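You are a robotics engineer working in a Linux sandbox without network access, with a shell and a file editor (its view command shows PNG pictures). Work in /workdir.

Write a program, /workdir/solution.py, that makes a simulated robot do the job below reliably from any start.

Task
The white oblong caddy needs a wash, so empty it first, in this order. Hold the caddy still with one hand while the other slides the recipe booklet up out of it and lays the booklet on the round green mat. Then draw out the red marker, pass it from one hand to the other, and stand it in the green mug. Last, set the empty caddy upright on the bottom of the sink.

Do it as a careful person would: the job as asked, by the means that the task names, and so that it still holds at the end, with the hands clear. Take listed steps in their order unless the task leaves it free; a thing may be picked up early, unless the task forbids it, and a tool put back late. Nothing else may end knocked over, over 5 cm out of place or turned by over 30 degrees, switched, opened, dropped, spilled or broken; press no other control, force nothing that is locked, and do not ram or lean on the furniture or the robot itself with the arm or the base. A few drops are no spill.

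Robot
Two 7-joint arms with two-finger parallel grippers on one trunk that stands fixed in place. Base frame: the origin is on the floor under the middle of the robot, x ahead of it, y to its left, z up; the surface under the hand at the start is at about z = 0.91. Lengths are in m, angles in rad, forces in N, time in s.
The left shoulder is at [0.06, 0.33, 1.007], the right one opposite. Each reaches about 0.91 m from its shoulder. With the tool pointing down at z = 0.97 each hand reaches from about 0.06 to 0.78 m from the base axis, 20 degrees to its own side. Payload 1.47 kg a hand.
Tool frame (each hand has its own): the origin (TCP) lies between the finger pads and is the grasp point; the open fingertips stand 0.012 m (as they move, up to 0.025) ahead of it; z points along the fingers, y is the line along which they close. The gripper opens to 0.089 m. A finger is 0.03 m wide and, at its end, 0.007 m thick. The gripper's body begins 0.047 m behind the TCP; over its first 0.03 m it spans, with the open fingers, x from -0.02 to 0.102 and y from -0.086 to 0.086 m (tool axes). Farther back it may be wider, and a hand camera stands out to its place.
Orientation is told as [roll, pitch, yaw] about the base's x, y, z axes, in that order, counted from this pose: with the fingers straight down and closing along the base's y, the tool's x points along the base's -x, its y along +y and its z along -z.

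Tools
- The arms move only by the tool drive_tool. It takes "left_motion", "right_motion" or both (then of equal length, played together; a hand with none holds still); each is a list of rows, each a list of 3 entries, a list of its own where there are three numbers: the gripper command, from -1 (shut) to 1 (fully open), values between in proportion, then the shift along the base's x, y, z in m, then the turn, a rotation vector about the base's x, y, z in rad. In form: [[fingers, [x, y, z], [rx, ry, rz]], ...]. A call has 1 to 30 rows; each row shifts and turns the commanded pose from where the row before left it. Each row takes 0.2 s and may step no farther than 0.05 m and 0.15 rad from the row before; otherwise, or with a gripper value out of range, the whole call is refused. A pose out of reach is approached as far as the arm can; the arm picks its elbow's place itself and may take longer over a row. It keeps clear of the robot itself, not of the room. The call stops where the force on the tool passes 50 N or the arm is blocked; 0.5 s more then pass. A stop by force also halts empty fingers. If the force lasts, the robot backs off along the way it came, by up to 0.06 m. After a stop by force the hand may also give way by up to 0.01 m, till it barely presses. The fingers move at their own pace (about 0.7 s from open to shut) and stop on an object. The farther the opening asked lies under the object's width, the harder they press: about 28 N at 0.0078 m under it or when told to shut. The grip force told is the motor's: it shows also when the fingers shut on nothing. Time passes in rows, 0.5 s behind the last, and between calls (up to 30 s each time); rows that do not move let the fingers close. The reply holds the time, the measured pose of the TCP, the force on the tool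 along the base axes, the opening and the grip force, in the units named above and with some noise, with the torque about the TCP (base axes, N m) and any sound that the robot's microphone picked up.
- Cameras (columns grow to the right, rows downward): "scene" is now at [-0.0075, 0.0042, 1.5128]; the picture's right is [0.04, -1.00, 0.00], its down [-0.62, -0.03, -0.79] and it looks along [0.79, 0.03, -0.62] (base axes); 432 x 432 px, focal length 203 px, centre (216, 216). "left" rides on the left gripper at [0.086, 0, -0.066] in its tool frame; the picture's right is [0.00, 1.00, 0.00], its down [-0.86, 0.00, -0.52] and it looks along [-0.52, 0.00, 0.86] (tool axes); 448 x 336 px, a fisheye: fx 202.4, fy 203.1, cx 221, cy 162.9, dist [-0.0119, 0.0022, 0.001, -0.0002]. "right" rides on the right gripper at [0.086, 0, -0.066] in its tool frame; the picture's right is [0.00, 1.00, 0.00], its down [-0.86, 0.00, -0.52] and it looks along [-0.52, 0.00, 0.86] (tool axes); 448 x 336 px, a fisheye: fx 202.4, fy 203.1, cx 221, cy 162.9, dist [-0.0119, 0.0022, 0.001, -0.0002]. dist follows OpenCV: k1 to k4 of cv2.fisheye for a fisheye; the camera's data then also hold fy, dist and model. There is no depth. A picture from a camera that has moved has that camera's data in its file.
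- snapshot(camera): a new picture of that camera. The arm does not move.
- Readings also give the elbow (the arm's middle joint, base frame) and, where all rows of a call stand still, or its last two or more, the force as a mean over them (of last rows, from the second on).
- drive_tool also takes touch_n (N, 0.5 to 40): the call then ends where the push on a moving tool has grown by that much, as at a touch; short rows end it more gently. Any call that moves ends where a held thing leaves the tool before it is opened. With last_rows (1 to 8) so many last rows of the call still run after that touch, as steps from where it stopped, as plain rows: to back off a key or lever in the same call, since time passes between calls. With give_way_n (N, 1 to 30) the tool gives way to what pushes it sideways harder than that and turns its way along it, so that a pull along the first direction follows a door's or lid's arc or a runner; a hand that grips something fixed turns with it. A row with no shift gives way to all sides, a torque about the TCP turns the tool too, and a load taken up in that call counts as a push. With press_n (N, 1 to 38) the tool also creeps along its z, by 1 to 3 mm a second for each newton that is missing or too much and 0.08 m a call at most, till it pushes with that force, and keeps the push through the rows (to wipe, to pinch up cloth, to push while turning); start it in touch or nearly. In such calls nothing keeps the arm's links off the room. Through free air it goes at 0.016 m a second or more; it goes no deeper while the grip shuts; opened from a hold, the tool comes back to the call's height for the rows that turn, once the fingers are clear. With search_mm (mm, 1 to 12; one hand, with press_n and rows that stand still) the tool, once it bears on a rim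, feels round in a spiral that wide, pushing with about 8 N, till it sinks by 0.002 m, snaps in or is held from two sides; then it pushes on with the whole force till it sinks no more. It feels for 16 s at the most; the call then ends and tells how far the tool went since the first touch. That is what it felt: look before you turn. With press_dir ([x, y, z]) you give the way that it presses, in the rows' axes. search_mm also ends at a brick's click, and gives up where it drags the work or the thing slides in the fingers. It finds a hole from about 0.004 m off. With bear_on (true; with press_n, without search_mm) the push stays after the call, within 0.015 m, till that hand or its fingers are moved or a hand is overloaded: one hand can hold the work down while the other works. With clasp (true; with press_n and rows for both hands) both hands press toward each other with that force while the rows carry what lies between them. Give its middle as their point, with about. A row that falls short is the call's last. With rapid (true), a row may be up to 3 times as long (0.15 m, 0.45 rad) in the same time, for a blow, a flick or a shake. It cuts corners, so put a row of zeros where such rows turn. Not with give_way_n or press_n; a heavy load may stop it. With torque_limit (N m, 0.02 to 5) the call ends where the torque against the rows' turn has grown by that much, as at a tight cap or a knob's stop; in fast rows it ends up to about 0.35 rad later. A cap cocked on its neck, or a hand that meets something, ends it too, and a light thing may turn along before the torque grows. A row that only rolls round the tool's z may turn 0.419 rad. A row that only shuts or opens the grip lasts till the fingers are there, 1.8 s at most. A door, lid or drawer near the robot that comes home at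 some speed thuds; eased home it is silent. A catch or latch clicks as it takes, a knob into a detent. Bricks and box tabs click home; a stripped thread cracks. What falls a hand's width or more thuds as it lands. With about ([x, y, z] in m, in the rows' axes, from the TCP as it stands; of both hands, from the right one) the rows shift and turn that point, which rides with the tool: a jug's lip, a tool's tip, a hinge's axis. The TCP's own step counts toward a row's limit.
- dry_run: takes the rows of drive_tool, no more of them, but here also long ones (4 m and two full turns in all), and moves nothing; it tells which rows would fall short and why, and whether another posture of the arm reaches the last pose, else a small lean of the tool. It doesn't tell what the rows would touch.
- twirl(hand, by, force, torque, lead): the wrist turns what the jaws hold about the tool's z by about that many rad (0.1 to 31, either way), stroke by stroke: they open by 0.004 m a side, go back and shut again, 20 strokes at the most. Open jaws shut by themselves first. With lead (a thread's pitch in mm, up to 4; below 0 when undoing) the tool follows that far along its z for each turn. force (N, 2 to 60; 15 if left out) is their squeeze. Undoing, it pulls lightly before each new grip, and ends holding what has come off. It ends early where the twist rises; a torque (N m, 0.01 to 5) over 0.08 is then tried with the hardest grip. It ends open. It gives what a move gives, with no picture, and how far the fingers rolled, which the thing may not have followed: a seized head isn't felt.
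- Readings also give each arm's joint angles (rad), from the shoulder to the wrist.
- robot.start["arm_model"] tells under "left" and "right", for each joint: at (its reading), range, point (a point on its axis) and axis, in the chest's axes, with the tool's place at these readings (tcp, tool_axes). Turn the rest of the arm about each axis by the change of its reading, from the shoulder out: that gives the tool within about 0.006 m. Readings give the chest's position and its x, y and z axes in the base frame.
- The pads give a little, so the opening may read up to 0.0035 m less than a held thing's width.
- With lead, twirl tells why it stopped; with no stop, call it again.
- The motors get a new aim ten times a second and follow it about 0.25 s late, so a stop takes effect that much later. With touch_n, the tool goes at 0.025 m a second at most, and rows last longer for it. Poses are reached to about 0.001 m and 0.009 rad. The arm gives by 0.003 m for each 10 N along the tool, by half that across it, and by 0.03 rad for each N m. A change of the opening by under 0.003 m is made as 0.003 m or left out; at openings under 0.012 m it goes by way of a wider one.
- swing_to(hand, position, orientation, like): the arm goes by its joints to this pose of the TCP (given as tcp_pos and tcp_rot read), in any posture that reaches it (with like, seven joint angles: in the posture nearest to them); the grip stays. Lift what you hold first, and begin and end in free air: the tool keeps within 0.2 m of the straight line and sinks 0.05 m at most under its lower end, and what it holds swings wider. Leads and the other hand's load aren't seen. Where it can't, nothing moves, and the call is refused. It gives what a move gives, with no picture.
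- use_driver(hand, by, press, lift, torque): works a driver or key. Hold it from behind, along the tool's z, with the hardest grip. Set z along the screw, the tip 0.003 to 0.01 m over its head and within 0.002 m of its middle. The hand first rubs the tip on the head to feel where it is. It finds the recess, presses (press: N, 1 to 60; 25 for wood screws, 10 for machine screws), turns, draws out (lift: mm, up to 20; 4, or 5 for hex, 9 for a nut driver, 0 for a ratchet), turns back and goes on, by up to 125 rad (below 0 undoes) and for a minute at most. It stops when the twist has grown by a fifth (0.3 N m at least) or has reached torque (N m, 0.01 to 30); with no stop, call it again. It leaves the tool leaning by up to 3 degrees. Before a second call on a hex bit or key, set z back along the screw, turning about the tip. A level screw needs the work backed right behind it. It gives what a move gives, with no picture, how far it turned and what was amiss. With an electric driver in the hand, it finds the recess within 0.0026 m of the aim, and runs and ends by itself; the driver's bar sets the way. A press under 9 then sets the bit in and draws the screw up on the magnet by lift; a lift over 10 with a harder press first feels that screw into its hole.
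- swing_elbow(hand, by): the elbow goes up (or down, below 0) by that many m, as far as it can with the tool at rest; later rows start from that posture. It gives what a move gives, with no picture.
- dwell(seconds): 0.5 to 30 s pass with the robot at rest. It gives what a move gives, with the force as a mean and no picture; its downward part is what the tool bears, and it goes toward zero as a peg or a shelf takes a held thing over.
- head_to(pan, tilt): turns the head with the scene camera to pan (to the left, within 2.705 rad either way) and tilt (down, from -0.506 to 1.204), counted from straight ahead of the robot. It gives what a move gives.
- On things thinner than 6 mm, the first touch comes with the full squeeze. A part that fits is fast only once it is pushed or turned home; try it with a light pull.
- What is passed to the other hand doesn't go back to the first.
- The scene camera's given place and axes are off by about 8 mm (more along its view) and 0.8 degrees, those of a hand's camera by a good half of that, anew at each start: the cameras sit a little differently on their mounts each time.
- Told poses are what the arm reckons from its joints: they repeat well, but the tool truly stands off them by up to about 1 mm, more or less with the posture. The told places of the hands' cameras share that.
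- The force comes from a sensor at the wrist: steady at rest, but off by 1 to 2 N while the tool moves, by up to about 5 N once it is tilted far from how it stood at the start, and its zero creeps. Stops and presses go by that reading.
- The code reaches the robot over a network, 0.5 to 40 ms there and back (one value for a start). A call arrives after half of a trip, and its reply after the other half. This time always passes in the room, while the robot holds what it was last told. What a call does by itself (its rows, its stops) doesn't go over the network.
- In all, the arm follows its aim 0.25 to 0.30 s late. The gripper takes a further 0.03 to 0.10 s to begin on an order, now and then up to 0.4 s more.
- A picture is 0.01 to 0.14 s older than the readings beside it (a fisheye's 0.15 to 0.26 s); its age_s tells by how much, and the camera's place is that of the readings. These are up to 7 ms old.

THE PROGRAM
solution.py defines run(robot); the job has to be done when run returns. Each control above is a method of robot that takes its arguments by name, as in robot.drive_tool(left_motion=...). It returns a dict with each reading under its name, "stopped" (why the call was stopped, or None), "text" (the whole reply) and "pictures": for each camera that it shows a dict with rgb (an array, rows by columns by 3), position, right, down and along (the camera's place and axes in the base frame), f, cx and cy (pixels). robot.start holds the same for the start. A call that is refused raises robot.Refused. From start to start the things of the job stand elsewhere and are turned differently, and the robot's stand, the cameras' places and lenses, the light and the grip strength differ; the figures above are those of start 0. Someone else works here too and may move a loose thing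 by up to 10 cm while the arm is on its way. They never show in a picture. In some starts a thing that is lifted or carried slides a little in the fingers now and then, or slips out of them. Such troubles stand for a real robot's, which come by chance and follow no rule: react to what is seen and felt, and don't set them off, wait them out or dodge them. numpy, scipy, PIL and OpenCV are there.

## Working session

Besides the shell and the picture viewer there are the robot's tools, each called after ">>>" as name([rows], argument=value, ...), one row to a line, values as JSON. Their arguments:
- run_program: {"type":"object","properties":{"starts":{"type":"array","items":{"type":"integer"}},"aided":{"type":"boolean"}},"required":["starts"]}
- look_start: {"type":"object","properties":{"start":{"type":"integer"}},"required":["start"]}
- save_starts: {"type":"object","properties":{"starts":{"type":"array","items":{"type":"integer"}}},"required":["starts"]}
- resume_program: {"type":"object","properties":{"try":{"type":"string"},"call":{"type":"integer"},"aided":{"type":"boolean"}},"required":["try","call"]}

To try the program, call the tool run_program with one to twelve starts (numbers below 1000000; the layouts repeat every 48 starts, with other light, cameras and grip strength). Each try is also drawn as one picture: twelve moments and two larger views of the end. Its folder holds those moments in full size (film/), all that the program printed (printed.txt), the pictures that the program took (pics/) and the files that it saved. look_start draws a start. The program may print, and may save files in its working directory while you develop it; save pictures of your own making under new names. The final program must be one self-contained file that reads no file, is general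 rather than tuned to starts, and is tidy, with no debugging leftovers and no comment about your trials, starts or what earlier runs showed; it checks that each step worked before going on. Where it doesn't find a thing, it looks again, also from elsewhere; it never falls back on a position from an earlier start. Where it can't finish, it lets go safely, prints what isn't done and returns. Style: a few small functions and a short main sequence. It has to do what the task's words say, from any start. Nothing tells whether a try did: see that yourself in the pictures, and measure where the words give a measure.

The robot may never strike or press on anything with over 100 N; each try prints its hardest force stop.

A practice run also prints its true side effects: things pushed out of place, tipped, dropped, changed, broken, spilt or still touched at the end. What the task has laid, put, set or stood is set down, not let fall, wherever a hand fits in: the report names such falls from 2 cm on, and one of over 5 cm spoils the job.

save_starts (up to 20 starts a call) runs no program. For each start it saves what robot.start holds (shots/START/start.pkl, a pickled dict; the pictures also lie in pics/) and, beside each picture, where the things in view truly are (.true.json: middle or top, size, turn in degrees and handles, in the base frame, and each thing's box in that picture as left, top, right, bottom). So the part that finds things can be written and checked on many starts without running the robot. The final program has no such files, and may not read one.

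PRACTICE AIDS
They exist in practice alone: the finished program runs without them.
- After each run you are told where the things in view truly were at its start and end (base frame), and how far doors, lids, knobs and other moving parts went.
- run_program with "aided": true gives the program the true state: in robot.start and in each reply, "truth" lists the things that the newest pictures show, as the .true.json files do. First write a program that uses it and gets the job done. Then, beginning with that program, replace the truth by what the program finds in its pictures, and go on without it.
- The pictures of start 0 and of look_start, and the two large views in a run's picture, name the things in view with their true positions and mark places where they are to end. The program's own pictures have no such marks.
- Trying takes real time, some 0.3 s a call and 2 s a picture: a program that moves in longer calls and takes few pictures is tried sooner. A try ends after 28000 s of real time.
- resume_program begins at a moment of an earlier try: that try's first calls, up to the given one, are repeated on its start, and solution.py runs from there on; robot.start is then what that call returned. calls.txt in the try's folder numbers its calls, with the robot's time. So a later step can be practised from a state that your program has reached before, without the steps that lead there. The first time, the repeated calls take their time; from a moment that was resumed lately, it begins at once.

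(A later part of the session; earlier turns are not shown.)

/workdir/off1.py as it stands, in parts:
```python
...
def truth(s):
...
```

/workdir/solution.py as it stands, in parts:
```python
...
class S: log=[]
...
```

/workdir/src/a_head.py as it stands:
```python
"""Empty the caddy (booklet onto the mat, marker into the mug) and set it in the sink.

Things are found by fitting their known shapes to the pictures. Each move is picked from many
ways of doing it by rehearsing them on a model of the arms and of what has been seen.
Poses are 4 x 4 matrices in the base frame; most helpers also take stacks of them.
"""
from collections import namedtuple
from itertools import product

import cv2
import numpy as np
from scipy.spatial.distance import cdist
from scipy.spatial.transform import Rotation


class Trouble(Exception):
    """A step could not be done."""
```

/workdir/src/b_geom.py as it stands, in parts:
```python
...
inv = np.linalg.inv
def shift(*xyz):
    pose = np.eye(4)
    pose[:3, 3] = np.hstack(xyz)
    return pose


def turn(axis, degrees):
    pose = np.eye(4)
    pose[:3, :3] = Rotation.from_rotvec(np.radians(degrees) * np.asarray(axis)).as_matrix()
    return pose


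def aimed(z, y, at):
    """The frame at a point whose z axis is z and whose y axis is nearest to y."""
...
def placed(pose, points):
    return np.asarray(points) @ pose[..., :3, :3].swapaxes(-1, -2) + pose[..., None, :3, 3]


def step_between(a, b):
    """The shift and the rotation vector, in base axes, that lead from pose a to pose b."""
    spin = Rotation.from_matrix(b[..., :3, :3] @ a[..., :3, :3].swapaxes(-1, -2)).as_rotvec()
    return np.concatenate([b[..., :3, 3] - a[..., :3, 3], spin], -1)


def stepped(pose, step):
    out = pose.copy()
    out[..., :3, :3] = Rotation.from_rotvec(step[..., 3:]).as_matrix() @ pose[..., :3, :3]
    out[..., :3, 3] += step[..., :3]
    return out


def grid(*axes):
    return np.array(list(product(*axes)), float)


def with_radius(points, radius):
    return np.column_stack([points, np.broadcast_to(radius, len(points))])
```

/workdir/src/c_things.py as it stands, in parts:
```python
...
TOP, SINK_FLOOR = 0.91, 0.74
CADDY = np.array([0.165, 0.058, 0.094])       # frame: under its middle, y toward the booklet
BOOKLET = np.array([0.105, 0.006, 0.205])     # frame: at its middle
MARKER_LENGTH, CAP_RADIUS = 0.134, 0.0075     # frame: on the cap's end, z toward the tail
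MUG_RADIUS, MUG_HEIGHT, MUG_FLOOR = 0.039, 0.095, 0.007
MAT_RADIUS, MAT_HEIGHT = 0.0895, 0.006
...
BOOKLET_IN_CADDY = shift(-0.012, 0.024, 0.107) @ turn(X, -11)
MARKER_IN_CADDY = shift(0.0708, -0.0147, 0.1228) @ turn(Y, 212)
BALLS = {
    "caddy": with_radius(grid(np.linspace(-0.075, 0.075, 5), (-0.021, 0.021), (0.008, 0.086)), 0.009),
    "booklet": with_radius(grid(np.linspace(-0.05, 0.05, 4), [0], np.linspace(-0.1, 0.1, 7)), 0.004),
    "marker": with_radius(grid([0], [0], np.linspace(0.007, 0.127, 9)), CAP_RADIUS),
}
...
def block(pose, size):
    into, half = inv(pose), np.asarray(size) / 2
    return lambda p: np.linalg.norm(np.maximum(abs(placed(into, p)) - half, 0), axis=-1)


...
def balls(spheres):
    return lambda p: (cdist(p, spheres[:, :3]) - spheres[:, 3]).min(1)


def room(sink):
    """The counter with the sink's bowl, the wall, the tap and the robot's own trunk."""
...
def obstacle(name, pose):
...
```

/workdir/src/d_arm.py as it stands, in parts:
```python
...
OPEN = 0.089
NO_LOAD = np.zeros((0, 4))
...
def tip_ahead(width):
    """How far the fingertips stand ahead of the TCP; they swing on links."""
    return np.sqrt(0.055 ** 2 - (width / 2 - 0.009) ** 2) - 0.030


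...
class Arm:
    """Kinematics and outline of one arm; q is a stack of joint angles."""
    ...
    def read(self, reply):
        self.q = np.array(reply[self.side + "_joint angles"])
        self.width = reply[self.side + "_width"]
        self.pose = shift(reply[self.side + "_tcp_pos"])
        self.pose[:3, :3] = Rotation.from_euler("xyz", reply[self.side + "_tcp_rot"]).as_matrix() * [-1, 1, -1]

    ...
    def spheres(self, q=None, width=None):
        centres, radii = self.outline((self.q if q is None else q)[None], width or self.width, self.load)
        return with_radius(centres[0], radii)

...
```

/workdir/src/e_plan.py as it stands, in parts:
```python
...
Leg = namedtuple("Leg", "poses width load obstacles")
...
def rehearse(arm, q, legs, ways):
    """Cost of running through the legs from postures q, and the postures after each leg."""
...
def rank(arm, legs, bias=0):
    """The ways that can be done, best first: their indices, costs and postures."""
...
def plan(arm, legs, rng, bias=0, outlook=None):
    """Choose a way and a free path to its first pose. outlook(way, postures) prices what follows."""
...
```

```bash
cd /workdir/src; cat > f_ways.py <<'E'
# ---------------------------------------------------------------- ways to grip and to set down

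def back(distance):
    return shift(0, 0, -distance)


def up(distance):
    return shift(0, 0, distance)


def both_rolls(grips):
    return np.array([grip @ turn(Z, roll) for grip in grips for roll in (0, 180)])


def slanted(lean, x, z):
    """A grip at (x, 0, z) that closes along y and comes from above, leaning toward +x."""
    return shift(x, 0, z) @ turn(Y, 180 + lean)


def on_marker(about, depth, lean, tip):
    """A grip whose axis crosses the marker at a depth under the cap's end, this far ahead of the TCP."""
    return turn(Z, about) @ up(depth) @ turn(Y, lean) @ back(tip)


def booklet_in_slot(lean, y=0.005, z=0.006):
    return shift(-0.012, y, z) @ turn(X, -lean) @ up(BOOKLET[2] / 2)


HOLDS = both_rolls(slanted(end * lean, end * 0.062, z)
                   for end, lean, z in product((1, -1), range(10, 75, 8), (0.06, 0.08)))
CARRIES = both_rolls(slanted(lean, 0.0005 * lean, 0.075) for lean in range(-45, 46, 15))
BOOKLET_GRIPS = both_rolls(
    [slanted(lean, x, 0.092) for lean, x in product(range(-30, 31, 15), (-0.03, 0, 0.03))]
    + [slanted(side * lean, side * 0.04, 0.08) for side, lean in product((1, -1), range(45, 91, 15))])
CAP_GRIPS = both_rolls(on_marker(about, 0.01 - lean / 15000, lean, 0.014)
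                       for about, lean in product(range(0, 360, 30), (15, 35, 55)))


def lay_ways(mat, held):
    """Tool poses that stand the held booklet's far edge on the mat, so that it will lie centred."""
    reach = placed(held, grid(*np.outer(BOOKLET / 2, (-1, 1))))[:, 2].max()
    poses = [mat @ turn(Z, heading) @ shift(reach - held[2, 3], 0, MAT_HEIGHT) @ turn(Y, 90 + pitch)
             @ turn(Z, roll) @ shift(-held[0, 3], 0, -reach)
             for heading, pitch, roll in product(range(0, 360, 15), (42, 50), (90, -90))]
    return np.array(poses), reach


def let_down(standing, reach, opening, share=1.0):
    """The tool's pose when the booklet's near edge has ridden the lower finger that share of the way down."""
    along, across = standing[:3, 2], standing[:3, 1] * np.sign(standing[2, 1])
    foot, level = standing[:3, 3] + reach * along, along * [1, 1, 0] / np.hypot(*along[:2])
    lowest = TOP + MAT_HEIGHT + 0.004 + 0.008 * across[2] - tip_ahead(opening) * along[2]
    first = np.arcsin(-along[2]) - opening / 2 / reach
    angle = first + share * (np.arcsin((lowest - foot[2]) / reach) - first)
    pose = standing.copy()
    pose[:3, 3] = foot + reach * (np.sin(angle) * Z - np.cos(angle) * level) + across * opening / 2
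    return pose


def mug_ways(mug, held):
    """Tool poses that stand the held marker on the mug's floor, its top a little beyond the middle."""
    toward = -np.sign(held[0, 2])
    return np.array([mug @ turn(Z, heading) @ shift(0.004 * toward, 0, MUG_FLOOR + 0.001)
                     @ turn(Y, 180 + lean * toward) @ back(MARKER_LENGTH) @ inv(held)
                     for heading, lean in product(range(0, 360, 15), (-5, 0, 5))])


def sink_spots(sink):
    """Places for the caddy on the sink's floor that leave the drain free."""
    spots = [shift(x, y, SINK_FLOOR - TOP) @ turn(Z, yaw)
             for x, y, yaw in product((-0.075, -0.045, -0.01), (-0.115, -0.08, 0.08, 0.115), range(0, 360, 15))]
    return np.array([sink @ s for s in spots if block(s, CADDY)(np.array([[0.023, 0, s[2, 3]]]))[0] > 0.05])


def counter_spots(sink, caddy):
    """Places for the caddy that lie wholly on the wood beside the sink."""
    spots = np.array([shift(x, y, TOP) @ turn(Z, yaw) @ shift(-caddy[:3, 3]) @ caddy
                      for x, y, yaw in product(np.arange(0.4, 0.6, 0.04), np.arange(-0.15, 0.1, 0.05),
                                               range(-60, 61, 30))])
    corners = placed(inv(sink) @ spots, grid((-0.083, 0.083), (-0.03, 0.03), [0]))
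    return spots[(corners[..., 0].min(1) > -0.28) & (corners[..., 1].max(1) < -0.29)]


E
cat > h_job.py <<'E'
# ---------------------------------------------------------------- moving

def rows_along(start, poses, pace):
    """Steps along the poses, in lots of at most 30 that each ease in and out."""
    path = np.concatenate([[start], poses])
    steps = step_between(path[:-1], path[1:])
    effort = np.maximum(np.linalg.norm(steps[:, :3], axis=1) / 0.045, np.linalg.norm(steps[:, 3:], axis=1) / 0.135)
    marks = np.cumsum(np.r_[0, effort / pace + 1e-9])
    lots = int(marks[-1] / 19) + 1
    t = np.linspace(0, 1, int(1.5 * marks[-1] / lots) + 3)
    for lot in range(lots):
        where = np.interp((lot + t * t * (3 - 2 * t)) * marks[-1] / lots, marks, np.arange(len(path)))
        k = np.minimum(where.astype(int), len(steps) - 1)
        points = stepped(path[k], steps[k] * (where - k)[:, None])
        yield step_between(points[:-1], points[1:])


class Job:
    """The robot, and what is known of the room."""

    def __init__(self, robot):
        self.robot, self.rng = robot, np.random.default_rng(0)
        self.left, self.right = Arm("left", robot.start), Arm("right", robot.start)
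        self.sink, self.at = None, {}

    def other(self, arm):
        return self.right if arm is self.left else self.left

    def obstacles(self, arm, *but):
        things = [obstacle(name, pose) for name, pose in self.at.items() if name not in but]
        return room(self.sink) + things + ([balls(self.other(arm).spheres())] if arm else [])

    def send(self, arm, steps, **stops):
        rows = [[2 * arm.opening / OPEN - 1, step[:3].tolist(), step[3:].tolist()] for step in steps]
        reply = self.robot.drive_tool(**{arm.side + "_motion": rows}, **stops)
        self.left.read(reply)
        self.right.read(reply)
        DBG.sent(self, arm, reply, len(rows), stops)
        return reply["stopped"]

    def drive(self, arm, *poses, pace=1.0, **stops):
        """Lead the tool through the poses; tell why it stopped early, if it did."""
        for steps in rows_along(arm.pose, poses, pace):
            stopped = self.send(arm, steps, **stops)
            if stopped:
                return stopped

    def fingers(self, arm, opening):
        if abs(opening - arm.opening) > 0.001:
            arm.opening = opening
            self.send(arm, np.zeros((1, 6)))

    def travel(self, arm, legs, bias=0, outlook=None):
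        """Go to the first pose of the best way through the legs; give that way's index."""
        found = plan(arm, legs, self.rng, bias, outlook)
        if not found:
            raise OutOfReach(f"the {arm.side} arm finds no free way")
        way, path = found
        if not len(arm.load):
            arm.opening = legs[0].width
        self.drive(arm, *path)
        return way


E
cat > i_steps.py <<'E'
# ---------------------------------------------------------------- the steps

def load_of(name, held):
    return with_radius(placed(held, BALLS[name][:, :3]), BALLS[name][:, 3])


def grasp_legs(grips, opening, obstacles, stand_off=0.065):
    return [Leg(grips @ back(stand_off), opening, NO_LOAD, obstacles), Leg(grips, opening, NO_LOAD, obstacles)]


def best_cost(arm, legs, bias=0):
    return rank(arm, legs, bias)[1][:1].min(initial=np.inf)


def reach_for(job, arm, name, ways, bias=0, outlook=None):
    """Go to the first pose of one of ways(), look at the thing again, and give that way's poses."""
    for _ in range(5):
        way = job.travel(arm, ways(), bias, outlook)
        before = job.at[name]
        locate(job, name)
        if np.linalg.norm(step_between(before, job.at[name]) * [1, 1, 1, 0.1, 0.1, 0.1]) < 0.015:
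            return way, [leg.poses[way] for leg in ways()]
    raise Trouble(f"the {name} does not stay in one place")


def close_on(job, arm, poses, width):
    job.drive(arm, poses[0])
    job.drive(arm, poses[1], touch_n=6)
    job.fingers(arm, 0)
    return abs(arm.width - width) < 0.005


def take(job, arm, name):
    """Note that the thing now rides in the hand."""
    arm.held = inv(arm.pose) @ job.at.pop(name)
    arm.load = load_of(name, arm.held)


def let_go(job, arm, name, opening):
    job.at[name] = arm.pose @ arm.held
    arm.load = NO_LOAD
    job.fingers(arm, opening)


def park(job, arm):
    sign = 1 if arm is job.left else -1
    poses = np.array([shift(x, sign * y, 1.27) @ turn(Z, yaw) @ turn(Y, 165)
                      for x, y, yaw in product((0.3, 0.36), (0.22, 0.3), (-sign * 15, -sign * 30))])
    job.travel(arm, [Leg(poses, OPEN, NO_LOAD, job.obstacles(arm))])


def booklet_legs(job, obstacles):
    """Ways to grip the booklet and slide it out; the slot lets it lean toward the arm meanwhile."""
    leans = list(product((9, 3), (5, -15, -35)))
    caddy = job.at["caddy"]
    grips = np.concatenate([caddy @ booklet_in_slot(first) @ BOOKLET_GRIPS for first, _ in leans])
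    outs = np.concatenate([caddy @ booklet_in_slot(last, 0.014, 0.125) @ BOOKLET_GRIPS for _, last in leans])
    bias = np.repeat([0.1 * (9 - first) + 0.02 * (5 - last) for first, last in leans], len(BOOKLET_GRIPS))
    bias += np.tile(8 * abs(np.cross(BOOKLET_GRIPS[:, :3, 3], BOOKLET_GRIPS[:, :3, 2])[:, 1]), len(leans))
    standing = obstacles + [obstacle("booklet", job.at["booklet"])]
    return grasp_legs(grips, 0.08, standing) + [Leg(outs, BOOKLET[1], NO_LOAD, obstacles)], bias


def marker_legs(job, obstacles):
    marker = job.at["marker"]
    grips = marker @ CAP_GRIPS
    out = shift(-0.13 * marker[:3, 2]) @ grips
    return grasp_legs(grips, 0.045, obstacles + [obstacle("marker", marker)], 0.05) + [Leg(out, 0.015, NO_LOAD, obstacles)]


def carry_legs(job, obstacles):
    grips = job.at["caddy"] @ CARRIES
    return (grasp_legs(grips, OPEN, obstacles + [obstacle("caddy", job.at["caddy"])])
            + [Leg(up(0.05) @ grips, CADDY[1], NO_LOAD, obstacles)])


def grip_caddy_end(job, arm, outlook=None):
    def ways():
        above = [block(job.at["booklet"] @ up(0.06), BOOKLET + [0, 0, 0.12])] if job.inside else []
        return grasp_legs(job.at["caddy"] @ HOLDS, OPEN, job.obstacles(arm) + above)
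    way, poses = reach_for(job, arm, "caddy", ways, 0, outlook)
    ok = close_on(job, arm, poses, CADDY[1])
    DBG.note("caddy gripped", ok)


def hold_caddy(job):
    legs, bias = booklet_legs(job, job.obstacles(None, "booklet"))
    ways, _, postures = rank(job.right, legs, bias)

    def booklet_cost(_, left_postures):
        left = [balls(job.left.spheres(left_postures[-1], CADDY[1]))]
        beside = [leg._replace(obstacles=leg.obstacles + left) for leg in legs]
        picks = np.arange(len(ways))[::len(ways) // 80 + 1]
        return (rehearse(job.right, postures[picks, 0], beside, ways[picks])[0] + bias[ways[picks]]).min(initial=np.inf)
    grip_caddy_end(job, job.left, booklet_cost)


def draw_booklet(job):
    arm = job.right
    ways = lambda: booklet_legs(job, job.obstacles(arm, "booklet"))[0]
    way, poses = reach_for(job, arm, "booklet", ways, booklet_legs(job, [])[1])
    ok = close_on(job, arm, poses, BOOKLET[1] - 0.001)
    DBG.note("booklet gripped", ok, way)
    job.at["booklet"] = arm.pose @ inv(BOOKLET_GRIPS[way % len(BOOKLET_GRIPS)])
    take(job, arm, "booklet")
    job.inside = False
    job.drive(arm, poses[2], pace=0.4)
    DBG.look(job, "booklet out")


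def lay_booklet(job):
    arm, gap = job.right, 0.042

    def ways():
        standing, reach = lay_ways(job.at["mat"], arm.held)
        low = np.array([let_down(pose, reach, gap) for pose in standing])
        out = low.copy()
        out[:, :2, 3] -= 0.06 * low[:, :2, 2]
        obstacles, lying = job.obstacles(arm), []
        return [Leg(up(0.05) @ standing, BOOKLET[1], arm.load, obstacles), Leg(up(0.015) @ standing, BOOKLET[1], arm.load, obstacles),
                Leg(low, gap, NO_LOAD, obstacles), Leg(out, gap, NO_LOAD, obstacles), Leg(up(0.06) @ out, gap, NO_LOAD, obstacles)]
    way, poses = reach_for(job, arm, "mat", ways)
    job.drive(arm, poses[0], poses[1])
    job.drive(arm, up(-0.035) @ poses[1], touch_n=3, pace=0.1)
    DBG.look(job, "booklet touch")
    standing = arm.pose
    reach = (standing[2, 3] - TOP - MAT_HEIGHT) / -standing[2, 2]
    DBG.note("reach", reach, lay_ways(job.at["mat"], arm.held)[1])
    let_go(job, arm, "booklet", gap)
    job.drive(arm, *[let_down(standing, reach, gap, share) for share in np.linspace(0.2, 1, 5)], pace=0.3)
    DBG.look(job, "booklet low")
    job.drive(arm, shift(-0.06 * standing[:2, 2], 0) @ arm.pose, pace=0.15)
    job.drive(arm, up(0.06) @ arm.pose)
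    job.at["booklet"] = job.at["mat"] @ up(0.009) @ turn(X, 90)
    DBG.look(job, "booklet laid")


def release(job, arm, opening, distance=0.07):
    job.fingers(arm, opening)
    job.drive(arm, arm.pose @ back(distance), pace=0.5)


def draw_marker(job):
    arm = job.left
    way, poses = reach_for(job, arm, "marker", lambda: marker_legs(job, job.obstacles(arm, "marker")))
    ok = close_on(job, arm, poses, 0.014)
    DBG.note("marker gripped", ok, way)
    take(job, arm, "marker")
    job.drive(arm, poses[2], pace=0.4)
    DBG.look(job, "marker out")


def mug_legs(job, held, obstacles):
    standing, load = mug_ways(job.at["mug"], held), load_of("marker", held)
    return [Leg(up(0.12) @ standing, 0.014, load, obstacles), Leg(up(0.004) @ standing, 0.014, load, obstacles),
            Leg(standing @ back(0.004), 0.022, NO_LOAD, obstacles), Leg(standing @ back(0.06), 0.022, NO_LOAD, obstacles)]


def pass_marker(job):
    giver, taker = job.left, job.right
    kinds = list(product((0.04, 0.044, 0.048, 0.052, 0.056), (-45, -58)))
    prices = [best_cost(taker, mug_legs(job, inv(on_marker(0, depth, lean, 0.011)), job.obstacles(None)))
              for depth, lean in kinds]
    DBG.note("prices", np.round(prices, 1))
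    takes = np.array([on_marker(about, depth, lean, 0.011) for about in range(0, 360, 30) for depth, lean in kinds])
    bias = np.tile(prices, 12)

    def take_legs(marker, giving):
        obstacles, grips = job.obstacles(None, "marker") + [balls(giving[:-len(giver.load)])], marker @ takes
        return (grasp_legs(grips, 0.04, obstacles + [obstacle("marker", marker)])
                + [Leg(grips, 0.014, NO_LOAD, obstacles)])
    offers = np.array([shift(x, y, 1.17) @ turn(X, tilt) @ turn(Z, yaw) @ turn(Y, 180) @ inv(giver.held)
                       for (x, y), tilt, yaw in product(((0.4, 0), (0.48, -0.05)), (-20, 0, 20), range(0, 360, 30))])
    job.travel(giver, [Leg(offers, 0.014, giver.load, job.obstacles(giver))], 0,
               lambda way, q: best_cost(taker, take_legs(offers[way] @ giver.held, giver.spheres(q[-1])), bias))
    job.at["marker"] = giver.pose @ giver.held
    way, poses = reach_for(job, taker, "marker", lambda: take_legs(job.at["marker"], giver.spheres()), bias)
    ok = close_on(job, taker, poses, 0.014)
    DBG.note("marker taken", ok, way // len(kinds), kinds[way % len(kinds)])
    DBG.look(job, "marker both")
    job.at["marker"] = aimed(job.at["marker"][:3, 2], taker.pose[:3, 1], job.at["marker"][:3, 3])
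    take(job, taker, "marker")
    giver.load = NO_LOAD
    release(job, giver, 0.03)
    DBG.look(job, "marker passed")


def stand_marker(job):
    arm = job.right
    way, poses = reach_for(job, arm, "mug", lambda: mug_legs(job, arm.held, job.obstacles(arm)))
    job.drive(arm, poses[0])
    job.drive(arm, up(0.03) @ poses[1], pace=0.4)
    job.drive(arm, up(-0.012) @ poses[1], touch_n=3, pace=0.1)
    DBG.note("short of floor", arm.pose[2, 3] - poses[1][2, 3] + 0.004)
    DBG.look(job, "marker in")
    let_go(job, arm, "marker", 0.022)
    job.drive(arm, arm.pose @ back(0.06), pace=0.3)
    DBG.look(job, "marker stood")


def sink_caddy(job):
    arm = job.left
    way, poses = reach_for(job, arm, "caddy", lambda: carry_legs(job, job.obstacles(arm, "caddy")),
                           np.repeat(abs(np.arange(-45, 46, 15)) / 30, 2))
    ok = close_on(job, arm, poses, CADDY[1])
    take(job, arm, "caddy")
    job.drive(arm, poses[2], pace=0.5)
    standing, obstacles = sink_spots(job.sink) @ inv(arm.held), job.obstacles(arm)
    legs = [Leg(up(0.21) @ standing, CADDY[1], arm.load, obstacles), Leg(up(0.02) @ standing, CADDY[1], arm.load, obstacles),
            Leg(standing, 0.08, NO_LOAD, obstacles), Leg(up(0.21) @ standing, 0.08, NO_LOAD, obstacles)]
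    way = job.travel(arm, legs)
    DBG.look(job, "over sink")
    job.drive(arm, up(0.025) @ standing[way], pace=0.5)
    job.drive(arm, up(-0.015) @ standing[way], touch_n=4, pace=0.1)
    DBG.note("short of floor", arm.pose[2, 3] - standing[way][2, 3])
    let_go(job, arm, "caddy", 0.08)
    job.drive(arm, up(0.21) @ standing[way], pace=0.7)
    DBG.look(job, "caddy set")


def run(robot):
    job = Job(robot)
    DBG.begin(job)
    job.inside = True
    try:
        survey(job)
        hold_caddy(job)
        draw_booklet(job)
        lay_booklet(job)
        release(job, job.left, OPEN)
        park(job, job.right)
        draw_marker(job)
        pass_marker(job)
        park(job, job.left)
        stand_marker(job)
        park(job, job.right)
        sink_caddy(job)
        park(job, job.left)
    except Trouble as trouble:
        print("Not done:", trouble)
    finally:
        DBG.end(job)
E
cat >> a_head.py <<'E'
class OutOfReach(Trouble):
    """No free way leads to any of the poses that would do."""


E
cat > z_dbg.py <<'E'


import pickle, time
class DBG:
    log = []; truth = {}; t = 0; last = None
    def begin(job):
        DBG.t0 = time.time(); DBG.job = job
        DBG.keep(job.robot.start)
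    def keep(reply):
        if reply.get("truth"):
            DBG.truth.update({t["name"] + ("_goal" if "top" in t else ""): t for t in reply["truth"]})
    def sent(job, arm, reply, n, stops):
        DBG.t = reply["time"]; DBG.last = reply
        print(f"{reply['time']:6.1f} {arm.side[0]} n={n} {stops or ''} p={reply[arm.side+'_tcp_pos']} w={arm.width} F={reply[arm.side+'_wrist_force']} q={np.round(arm.q,2).tolist()}",
              ("STOP " + reply["stopped"]) if reply["stopped"] else "", reply.get("sound", ""))
        extra = [k for k in reply if not k.startswith(("left", "right", "chest", "head")) and k not in ("stopped", "text", "time", "truth", "pictures")]
        if extra: print("     extra", {k: reply[k] for k in extra})
    def note(*a): print("   #", *a)
    def look(job, tag, cams=("scene", "left", "right")):
        pics = {}; fresh = {}
        for c in cams:
            r = job.robot.snapshot(camera=c); pics[c] = r["pictures"][c]; DBG.keep(r)
            fresh.update({t["name"] + ("_goal" if "top" in t else ""): t for t in r.get("truth", [])})
        DBG.log.append(dict(tag=tag, t=DBG.t, pics=pics, truth=dict(DBG.truth), fresh=fresh, at=dict(job.at), sink=job.sink,
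                            arms={a.side: dict(q=a.q, pose=a.pose, width=a.width, held=getattr(a, "held", None), load=a.load) for a in (job.left, job.right)}))
        print("   look", len(DBG.log) - 1, tag, {k[:10]: (v["centre"], v.get("yaw"), v.get("tilt")) for k, v in fresh.items() if "centre" in v and k[:3] not in ("tap", "sil")})
    def end(job):
        print("real", time.time() - DBG.t0)
        pickle.dump(dict(start=job.robot.start, log=DBG.log), open("log.pkl", "wb"))
E
cat > g_truth.py <<'E'
def from_truth(job, name):
    T = DBG.truth
    if name == "caddy" or (name == "booklet" and job.inside) or (name == "marker" and not len(job.left.load)):
        c = T["white recipe caddy"]
        job.at["caddy"] = shift(c["centre"][:2], TOP) @ turn(Z, c["yaw"])
        if job.inside: job.at["booklet"] = job.at["caddy"] @ BOOKLET_IN_CADDY
        if job.inside or name == "marker": job.at["marker"] = job.at["caddy"] @ MARKER_IN_CADDY
    if name == "mat": job.at["mat"] = shift(T["green trivet_goal"]["top"][:2], TOP)
    if name == "mug":
        if "mug_goal" in T: job.at["mug"] = shift(T["mug_goal"]["top"][:2], TOP)
        else:
            m = T["mug"]; a = np.radians(m["yaw"]); job.at["mug"] = shift(np.array(m["centre"][:2]) - 0.018 * np.array([np.cos(a), np.sin(a)]), TOP)
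def locate(job, name):
    DBG.look(job, "locate " + name)
    from_truth(job, name)
def survey(job):
    for arm, sign in ((job.left, 1), (job.right, -1)):
        job.drive(arm, shift(0.3, sign * 0.25, 1.27) @ turn(Z, -sign * 20) @ turn(Y, 165))
    DBG.look(job, "survey")
    job.sink = shift(DBG.truth["sink bowl inside_goal"]["top"][:2], TOP)
    for n in ("caddy", "mat", "mug"): from_truth(job, n)


E
cd ..; cat > build.sh <<'E'
#!/bin/bash
cd /workdir/src
cat a_head.py b_geom.py c_things.py d_arm.py e_plan.py f_ways.py ${1:-g_truth.py} h_job.py i_steps.py z_dbg.py > ../solution.py
python3 -m py_compile ../solution.py
E
chmod +x build.sh; ./build.sh
cat > fake.py <<'E'
import pickle,sys,time,numpy as np
import solution as S
ALL=pickle.load(open('all.pkl','rb'))
class Fake:
    class Refused(Exception): pass
    def __init__(s,n):
        s.start=pickle.load(open(f'shots/{n}/start.pkl','rb')); T=dict(ALL[n]); c=T['white recipe caddy']
        if 'mug' not in T and 'mug_goal' not in T: T['mug_goal']=dict(name='mug',top=[c['centre'][0]+0.22,c['centre'][1]-0.02,0.917])
        s.start['truth']=list(T.values()); s.r=dict(s.start); s.A={h:S.Arm(h,s.start) for h in ('left','right')}; s.t=0
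    def snapshot(s,camera): return dict(pictures={camera:None})
    def drive_tool(s,touch_n=None,**k):
        for key,rows in k.items():
            if not key.endswith('motion'): continue
            h=key.split('_')[0];A=s.A[h];assert len(rows)<=30
            for g,d,w in rows:
                assert np.linalg.norm(d)<=0.05 and np.linalg.norm(w)<=0.15,(d,w)
                for _ in range(2):
                    A.pose=S.stepped(A.pose,np.r_[d,w]/2); q,m=A.toward(A.q[None],A.pose[None],3); A.q=q[0]
                    if m[0]>0.003 or (A.q<A.limits[:,0]).any() or (A.q>A.limits[:,1]).any(): print('!!LIMIT',h,A.q,m)
            s.t+=0.2*len(rows)+0.5
            s.r.update({h+'_joint angles':A.q.tolist(),h+'_tcp_pos':A.pose[:3,3].round(4).tolist(),h+'_width':max((g+1)/2*0.089,0.01),'time':s.t,
              h+'_tcp_rot':S.Rotation.from_matrix(A.pose[:3,:3]*[-1,1,-1]).as_euler('xyz').tolist()})
        s.r.pop('arm_model',0)
        return dict(s.r)
if __name__=='__main__':
    for n in map(int,sys.argv[1:]):
        S.DBG.truth={};S.DBG.end=lambda job:None;t=time.time();print('=== start',n)
        S.run(Fake(n));print('took',round(time.time()-t,1),'sim',round(S.DBG.t))
E
python3 fake.py 1 | cut -c1-220
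```

```text
=== start 1
   1.7 l n=6  p=[0.3, 0.25, 1.27] w=0.089 F=[0.0, 0.0, 0.0] q=[0.97, -0.77, -0.24, 1.8, -0.28, 1.85, -2.82]  
   3.6 r n=7  p=[0.3, -0.25, 1.27] w=0.089 F=[0.0, 0.0, 0.0] q=[1.07, -0.78, -0.26, 1.79, -0.33, 1.87, -2.77]  
   look 0 survey {}
   7.3 l n=16  p=[0.259, 0.0609, 1.186] w=0.089 F=[0.0, 0.0, 0.0] q=[0.75, -0.82, -0.1, 2.3, 0.48, 1.24, -1.81]  
  11.0 l n=16  p=[0.4002, 0.1084, 1.0244] w=0.089 F=[0.0, 0.0, 0.0] q=[0.66, -0.7, -0.19, 2.79, 1.23, 0.41, -1.62]  
   look 1 locate caddy {}
  11.9 l n=2  p=[0.4002, 0.1085, 1.0245] w=0.089 F=[0.0, 0.0, 0.0] q=[0.66, -0.7, -0.19, 2.79, 1.23, 0.41, -1.62]  
  13.2 l n=4 {'touch_n': 6} p=[0.427, 0.0602, 0.99] w=0.089 F=[0.0, 0.0, 0.0] q=[0.84, -0.41, -0.24, 2.63, 1.65, 0.32, -1.99]  
  13.9 l n=1  p=[0.427, 0.0602, 0.99] w=0.01 F=[0.0, 0.0, 0.0] q=[0.84, -0.41, -0.24, 2.63, 1.65, 0.32, -1.99]  
   # caddy gripped False
  18.2 r n=19  p=[0.4459, -0.0674, 1.1701] w=0.08 F=[0.0, 0.0, 0.0] q=[0.84, -0.14, -0.34, 1.67, 0.22, 1.46, -1.61]  
   look 2 locate booklet {}
  19.1 r n=2  p=[0.446, -0.0674, 1.1701] w=0.08 F=[0.0, 0.0, 0.0] q=[0.84, -0.14, -0.34, 1.67, 0.22, 1.46, -1.61]  
  20.4 r n=4 {'touch_n': 6} p=[0.4464, -0.0479, 1.1081] w=0.08 F=[0.0, 0.0, 0.0] q=[0.85, -0.14, -0.32, 1.85, 0.22, 1.27, -1.61]  
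  21.1 r n=1  p=[0.4464, -0.0479, 1.1081] w=0.01 F=[0.0, 0.0, 0.0] q=[0.85, -0.14, -0.32, 1.85, 0.22, 1.27, -1.61]  
   # booklet gripped False 7
  24.0 r n=12  p=[0.4503, -0.0457, 1.2288] w=0.01 F=[0.0, 0.0, 0.0] q=[0.82, 0.07, -0.36, 1.24, 0.3, 1.75, -1.56]  
   look 3 booklet out {}
  28.1 r n=18  p=[0.399, -0.3503, 1.3968] w=0.01 F=[0.0, 0.0, 0.0] q=[0.49, -0.31, -0.55, 1.11, 0.22, 1.91, -0.74]  
  32.2 r n=18  p=[0.4828, -0.2719, 1.1263] w=0.01 F=[0.0, 0.0, 0.0] q=[0.38, -0.18, -0.55, 1.88, 0.6, 1.55, -0.22]  
   look 4 locate mat {}
  33.3 r n=3  p=[0.4828, -0.2719, 1.0913] w=0.01 F=[0.0, 0.0, 0.0] q=[0.37, -0.18, -0.55, 1.97, 0.6, 1.47, -0.27]  
  36.4 r n=13 {'touch_n': 3} p=[0.4829, -0.2719, 1.0562] w=0.01 F=[0.0, 0.0, 0.0] q=[0.37, -0.16, -0.55, 2.05, 0.61, 1.4, -0.33]  
   look 5 booklet touch {}
   # reach 0.1830181019643855 0.2092251444341818
  37.1 r n=1  p=[0.4829, -0.2719, 1.0562] w=0.042 F=[0.0, 0.0, 0.0] q=[0.37, -0.16, -0.55, 2.05, 0.61, 1.4, -0.33]  
  40.4 r n=14  p=[0.4829, -0.3191, 0.9568] w=0.042 F=[0.0, 0.0, 0.0] q=[0.33, -0.01, -0.63, 2.17, 0.68, 1.3, -0.6]  
   look 6 booklet low {}
  42.9 r n=10  p=[0.4829, -0.3577, 0.9568] w=0.042 F=[0.0, 0.0, 0.0] q=[0.27, 0.05, -0.68, 2.11, 0.68, 1.38, -0.68]  
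  44.2 r n=4  p=[0.4829, -0.3577, 1.0168] w=0.042 F=[0.0, 0.0, 0.0] q=[0.28, -0.03, -0.68, 2.01, 0.62, 1.48, -0.56]  
   look 7 booklet laid {}
  44.9 l n=1  p=[0.427, 0.0602, 0.99] w=0.089 F=[0.0, 0.0, 0.0] q=[0.84, -0.41, -0.24, 2.63, 1.65, 0.32, -1.99]  
  46.6 l n=6  p=[0.3982, 0.1121, 1.0271] w=0.089 F=[0.0, 0.0, 0.0] q=[0.66, -0.72, -0.2, 2.8, 1.19, 0.41, -1.59]  
  50.5 r n=17  p=[0.3769, -0.3374, 1.2401] w=0.089 F=[0.0, 0.0, 0.0] q=[0.06, -0.48, -0.26, 1.76, 0.29, 1.78, 1.14]  
  54.4 r n=17  p=[0.36, -0.3, 1.27] w=0.089 F=[0.0, 0.0, 0.0] q=[-0.34, -0.58, 0.16, 1.71, 0.26, 1.79, 2.51]  
  58.5 l n=18  p=[0.4391, 0.0686, 1.0902] w=0.045 F=[0.0, 0.0, 0.0] q=[0.46, -0.02, 0.15, 1.7, -0.02, 1.51, -0.45]  
   look 8 locate marker {}
  59.4 l n=2  p=[0.4391, 0.0686, 1.0902] w=0.045 F=[0.0, 0.0, 0.0] q=[0.46, -0.02, 0.15, 1.7, -0.02, 1.51, -0.45]  
  60.5 l n=3 {'touch_n': 6} p=[0.4379, 0.0708, 1.0403] w=0.045 F=[0.0, 0.0, 0.0] q=[0.46, -0.03, 0.15, 1.86, -0.02, 1.36, -0.45]  
  61.2 l n=1  p=[0.4379, 0.0708, 1.0403] w=0.01 F=[0.0, 0.0, 0.0] q=[0.46, -0.03, 0.15, 1.86, -0.02, 1.36, -0.45]  
   # marker gripped True 39
  64.1 l n=12  p=[0.4045, 0.1311, 1.1505] w=0.01 F=[0.0, 0.0, 0.0] q=[0.43, -0.19, 0.1, 1.71, -0.01, 1.67, -0.54]  
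   look 9 marker out {}
   # prices [3.6 3.7 4.5 5.5 5.1 9.4 6.7 inf 9.5 inf]
  67.6 l n=15  p=[0.4081, 0.0013, 1.1736] w=0.01 F=[0.0, 0.0, 0.0] q=[0.39, 0.37, 0.09, 1.06, 0.59, 2.08, 0.56]  
  72.9 r n=24  p=[0.3466, -0.2555, 1.3502] w=0.04 F=[0.0, 0.0, 0.0] q=[0.12, -0.31, 0.09, 1.19, 0.02, 2.08, 0.91]  
  78.2 r n=24  p=[0.3632, -0.1293, 1.2953] w=0.04 F=[0.0, 0.0, 0.0] q=[0.51, -0.26, 0.25, 1.4, -0.31, 1.87, -0.65]  
  83.5 r n=24  p=[0.3462, 0.0006, 1.1717] w=0.04 F=[0.0, 0.0, 0.0] q=[0.83, -0.27, 0.38, 1.94, -0.75, 1.45, -1.99]  
   look 10 locate marker {}
  84.4 r n=2  p=[0.3463, 0.0006, 1.1717] w=0.04 F=[0.0, 0.0, 0.0] q=[0.83, -0.27, 0.38, 1.94, -0.75, 1.45, -1.99]  
  85.7 r n=4 {'touch_n': 6} p=[0.3922, -0.0152, 1.1285] w=0.04 F=[0.0, 0.0, 0.0] q=[0.79, -0.26, 0.3, 2.06, -0.8, 1.28, -1.98]  
  86.4 r n=1  p=[0.3922, -0.0152, 1.1285] w=0.01 F=[0.0, 0.0, 0.0] q=[0.79, -0.26, 0.3, 2.06, -0.8, 1.28, -1.98]  
   # marker taken True 6 (0.052, -45)
   look 11 marker both {}
  87.1 l n=1  p=[0.4081, 0.0013, 1.1736] w=0.03 F=[0.0, 0.0, 0.0] q=[0.39, 0.37, 0.09, 1.06, 0.59, 2.08, 0.56]  
!!LIMIT left [0.26194834 0.69340378 0.38534441 0.4718482  0.48118223 2.31689108
 0.77434848] [0.07772463]
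!!LIMIT left [0.14772072 0.52548514 0.4866717  0.80260742 0.41305833 2.17787439
 0.70772819] [0.01506828]
!!LIMIT left [0.02471651 0.73482565 1.04696035 0.62472066 0.07823158 2.21917501
 0.9294542 ] [0.11527375]
!!LIMIT left [ 0.32777469  0.91510304  1.01323028  0.10848387 -0.05416994  2.45458156
  1.00021816] [0.04107545]
!!LIMIT left [0.02091101 0.75486407 1.12817935 0.60848387 0.02860895 2.23146231
 0.97595021] [0.06180212]
  88.8 l n=6  p=[0.4482, 0.0209, 1.2274] w=0.03 F=[0.0, 0.0, 0.0] q=[0.02, 0.75, 1.13, 0.61, 0.03, 2.23, 0.98]  
   look 12 marker passed {}
!!LIMIT left [ 0.33625369  0.91538553  1.0718041   0.09577727 -0.10711353  2.46618831
  1.01662649] [0.04066314]
!!LIMIT left [ 0.09330521  0.79940358  1.16457317  0.47831993 -0.03703629  2.29495
  1.00528314] [0.05744236]
!!LIMIT left [-0.14561083  0.69920628  1.2229973   0.842513    0.05772152  2.12839516
  0.99623951] [0.01900837]
!!LIMIT left [ 0.08418096  0.79052006  1.1740377   0.49091778 -0.03841245  2.29346289
  1.02311793] [0.02142108]
!!LIMIT left [-1.78010361e-02  7.24099359e-01  1.20564480e+00  6.47949979e-01
  4.24235036e-04  2.23242751e+00  1.04725096e+00] [0.00892345]
  93.1 l n=19  p=[0.356, 0.1228, 1.3206] w=0.089 F=[0.0, 0.0, 0.0] q=[-0.22, 0.16, 0.97, 0.78, -0.02, 2.3, 1.98]  
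  97.4 l n=19  p=[0.36, 0.22, 1.27] w=0.089 F=[0.0, 0.0, 0.0] q=[-0.68, -0.67, 0.45, 1.68, 0.48, 1.85, 2.51]  
 100.5 r n=13  p=[0.7212, -0.073, 1.1281] w=0.01 F=[0.0, 0.0, 0.0] q=[0.47, 0.44, 0.03, 1.24, -0.57, 0.99, -2.18]  
   look 13 locate mug {}
 101.4 r n=2  p=[0.7211, -0.073, 1.1281] w=0.01 F=[0.0, 0.0, 0.0] q=[0.47, 0.44, 0.03, 1.24, -0.57, 0.99, -2.18]  
 103.7 r n=9  p=[0.7212, -0.0731, 1.0421] w=0.01 F=[0.0, 0.0, 0.0] q=[0.47, 0.45, 0.0, 1.46, -0.65, 0.79, -2.04]  
 107.4 r n=16 {'touch_n': 3} p=[0.7212, -0.073, 1.0001] w=0.01 F=[0.0, 0.0, 0.0] q=[0.48, 0.48, -0.02, 1.53, -0.7, 0.71, -1.97]  
   # short of floor -0.007997209192054825
   look 14 marker in {}
 108.1 r n=1  p=[0.7212, -0.073, 1.0001] w=0.022 F=[0.0, 0.0, 0.0] q=[0.48, 0.48, -0.02, 1.53, -0.7, 0.71, -1.97]  
 110.2 r n=8  p=[0.6839, -0.0631, 1.046] w=0.022 F=[0.0, 0.0, 0.0] q=[0.52, 0.34, 0.0, 1.59, -0.69, 0.8, -1.97]  
   look 15 marker stood {}
 115.9 r n=26  p=[0.3, -0.22, 1.27] w=0.089 F=[0.0, 0.0, 0.0] q=[0.9, -0.7, -0.17, 1.78, -0.24, 1.81, -2.73]  
 120.8 l n=22  p=[0.4379, 0.1719, 1.2006] w=0.089 F=[0.0, 0.0, 0.0] q=[-0.28, -0.29, 0.46, 1.66, 0.29, 1.64, 0.97]  
 125.7 l n=22  p=[0.457, 0.006, 1.05] w=0.089 F=[0.0, 0.0, 0.0] q=[0.03, 0.15, 0.71, 1.67, -0.1, 1.37, -0.31]  
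   look 16 locate caddy {}
 126.6 l n=2  p=[0.457, 0.006, 1.05] w=0.089 F=[0.0, 0.0, 0.0] q=[0.03, 0.15, 0.71, 1.67, -0.1, 1.37, -0.31]  
 127.9 l n=4 {'touch_n': 6} p=[0.457, 0.006, 0.985] w=0.089 F=[0.0, 0.0, 0.0] q=[0.03, 0.17, 0.71, 1.83, -0.12, 1.19, -0.29]  
 128.6 l n=1  p=[0.457, 0.006, 0.985] w=0.01 F=[0.0, 0.0, 0.0] q=[0.03, 0.17, 0.71, 1.83, -0.12, 1.19, -0.29]  
 130.1 l n=5  p=[0.457, 0.006, 1.035] w=0.01 F=[0.0, 0.0, 0.0] q=[0.03, 0.15, 0.71, 1.71, -0.1, 1.32, -0.31]  
 133.6 l n=15  p=[0.657, 0.345, 1.025] w=0.01 F=[0.0, 0.0, 0.0] q=[-0.27, 0.45, 0.33, 1.3, -0.15, 1.42, 0.06]  
   look 17 over sink {}
 136.9 l n=14  p=[0.657, 0.345, 0.84] w=0.01 F=[0.0, 0.0, 0.0] q=[-0.27, 0.58, 0.3, 1.64, -0.2, 0.95, 0.1]  
 140.4 l n=15 {'touch_n': 4} p=[0.657, 0.345, 0.8] w=0.01 F=[0.0, 0.0, 0.0] q=[-0.26, 0.64, 0.29, 1.67, -0.22, 0.86, 0.11]  
   # short of floor -0.014999999999999902
 141.1 l n=1  p=[0.657, 0.345, 0.8] w=0.08 F=[0.0, 0.0, 0.0] q=[-0.26, 0.64, 0.29, 1.67, -0.22, 0.86, 0.11]  
 144.0 l n=12  p=[0.657, 0.345, 1.025] w=0.08 F=[0.0, 0.0, 0.0] q=[-0.27, 0.45, 0.33, 1.3, -0.15, 1.42, 0.06]  
   look 18 caddy set {}
 148.1 l n=18  p=[0.4383, 0.1946, 1.1415] w=0.089 F=[0.0, 0.0, 0.0] q=[-0.11, -0.25, 0.45, 1.78, -0.03, 1.6, 1.5]  
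 152.2 l n=18  p=[0.36, 0.3, 1.27] w=0.089 F=[0.0, 0.0, 0.0] q=[-0.41, -0.58, 0.19, 1.71, 0.29, 1.8, 2.48]  
took 18.3 sim 152
```

```bash
cd /workdir; python3 - <<'E'
s=open('src/z_dbg.py').read()
s=s.replace("class DBG:","def dprint(*a):\n    if DBG.console: print(*a)\n    else:\n        with open('dbg.txt','a') as f: print(*a,file=f)\nclass DBG:\n    console = False")
head,tail=s.split("class DBG:")
tail=tail.replace("print(","dprint(")
open('src/z_dbg.py','w').write(head+"class DBG:"+tail)
s=open('src/i_steps.py').read()
s=s.replace("""    job.travel(giver, [Leg(offers, 0.014, giver.load, job.obstacles(giver))], 0,
               lambda way, q: best_cost(taker, take_legs(offers[way] @ giver.held, giver.spheres(q[-1])), bias))""","""    around = job.obstacles(giver)
    job.travel(giver, [Leg(offers, 0.014, giver.load, around), Leg(offers @ back(0.07), 0.03, NO_LOAD, around)], 0,
               lambda way, q: best_cost(taker, take_legs(offers[way] @ giver.held, giver.spheres(q[0])), bias))""")
s=s.replace("product((0.3, 0.36), (0.22, 0.3), (-sign * 15, -sign * 30))","product((0.3, 0.36), (0.25, 0.33), range(0, 360, 45))").replace("turn(Z, yaw) @ turn(Y, 165)\n","turn(Y, 165) @ turn(Z, yaw)\n")
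open('src/i_steps.py','w').write(s)
s=open('fake.py').read()
s=s.replace("S.DBG.truth={};","S.DBG.truth={};S.DBG.console=True;")
open('fake.py','w').write(s)
E
./build.sh
```

```text
(no output)
```

>>> run_program(starts=[1], aided=true)

```text
start 1: the program ran to its end; ended at 160 s after 112 calls; force stops 0; side effects: none; picture: runs/007_start1/film.png
truly, at the start (base frame, m): white recipe caddy middle [0.457, 0.006, 0.957], turned 119.0 degrees; recipe booklet middle [0.442, -0.016, 1.017], turned 119.0 degrees; green trivet top [0.488, -0.25, 0.916], turned 90.0 degrees; mug top [0.725, -0.074, 0.917], turned -54.0 degrees; sink bowl inside top [0.702, 0.425, 0.74], turned -90.0 degrees; marker cap middle [0.442, 0.064, 1.012], turned 119.0 degrees; silicone trivet middle [0.488, -0.25, 0.913], turned 90.0 degrees; mug middle [0.736, -0.088, 0.957], turned -54.0 degrees
truly, at the end (base frame, m): white recipe caddy middle [0.658, 0.343, 0.787], turned 180.0 degrees; recipe booklet middle [0.478, -0.228, 0.919], turned 26.0 degrees; green trivet top [0.488, -0.25, 0.916], turned 90.0 degrees; mug top [0.725, -0.074, 0.917], turned -54.0 degrees; sink bowl inside top [0.702, 0.425, 0.74], turned -90.0 degrees; silicone trivet middle [0.488, -0.25, 0.913], turned 90.0 degrees
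truly, parts that move: tap spout turns from 0 (shut) to 60 (open) degrees: 0 at the start, 0 to 0 on the way, 0 at the end; tap lever turns from 0 (shut) to 40 (open) degrees: -0 at the start, -0 to -0 on the way, -0 at the end
```

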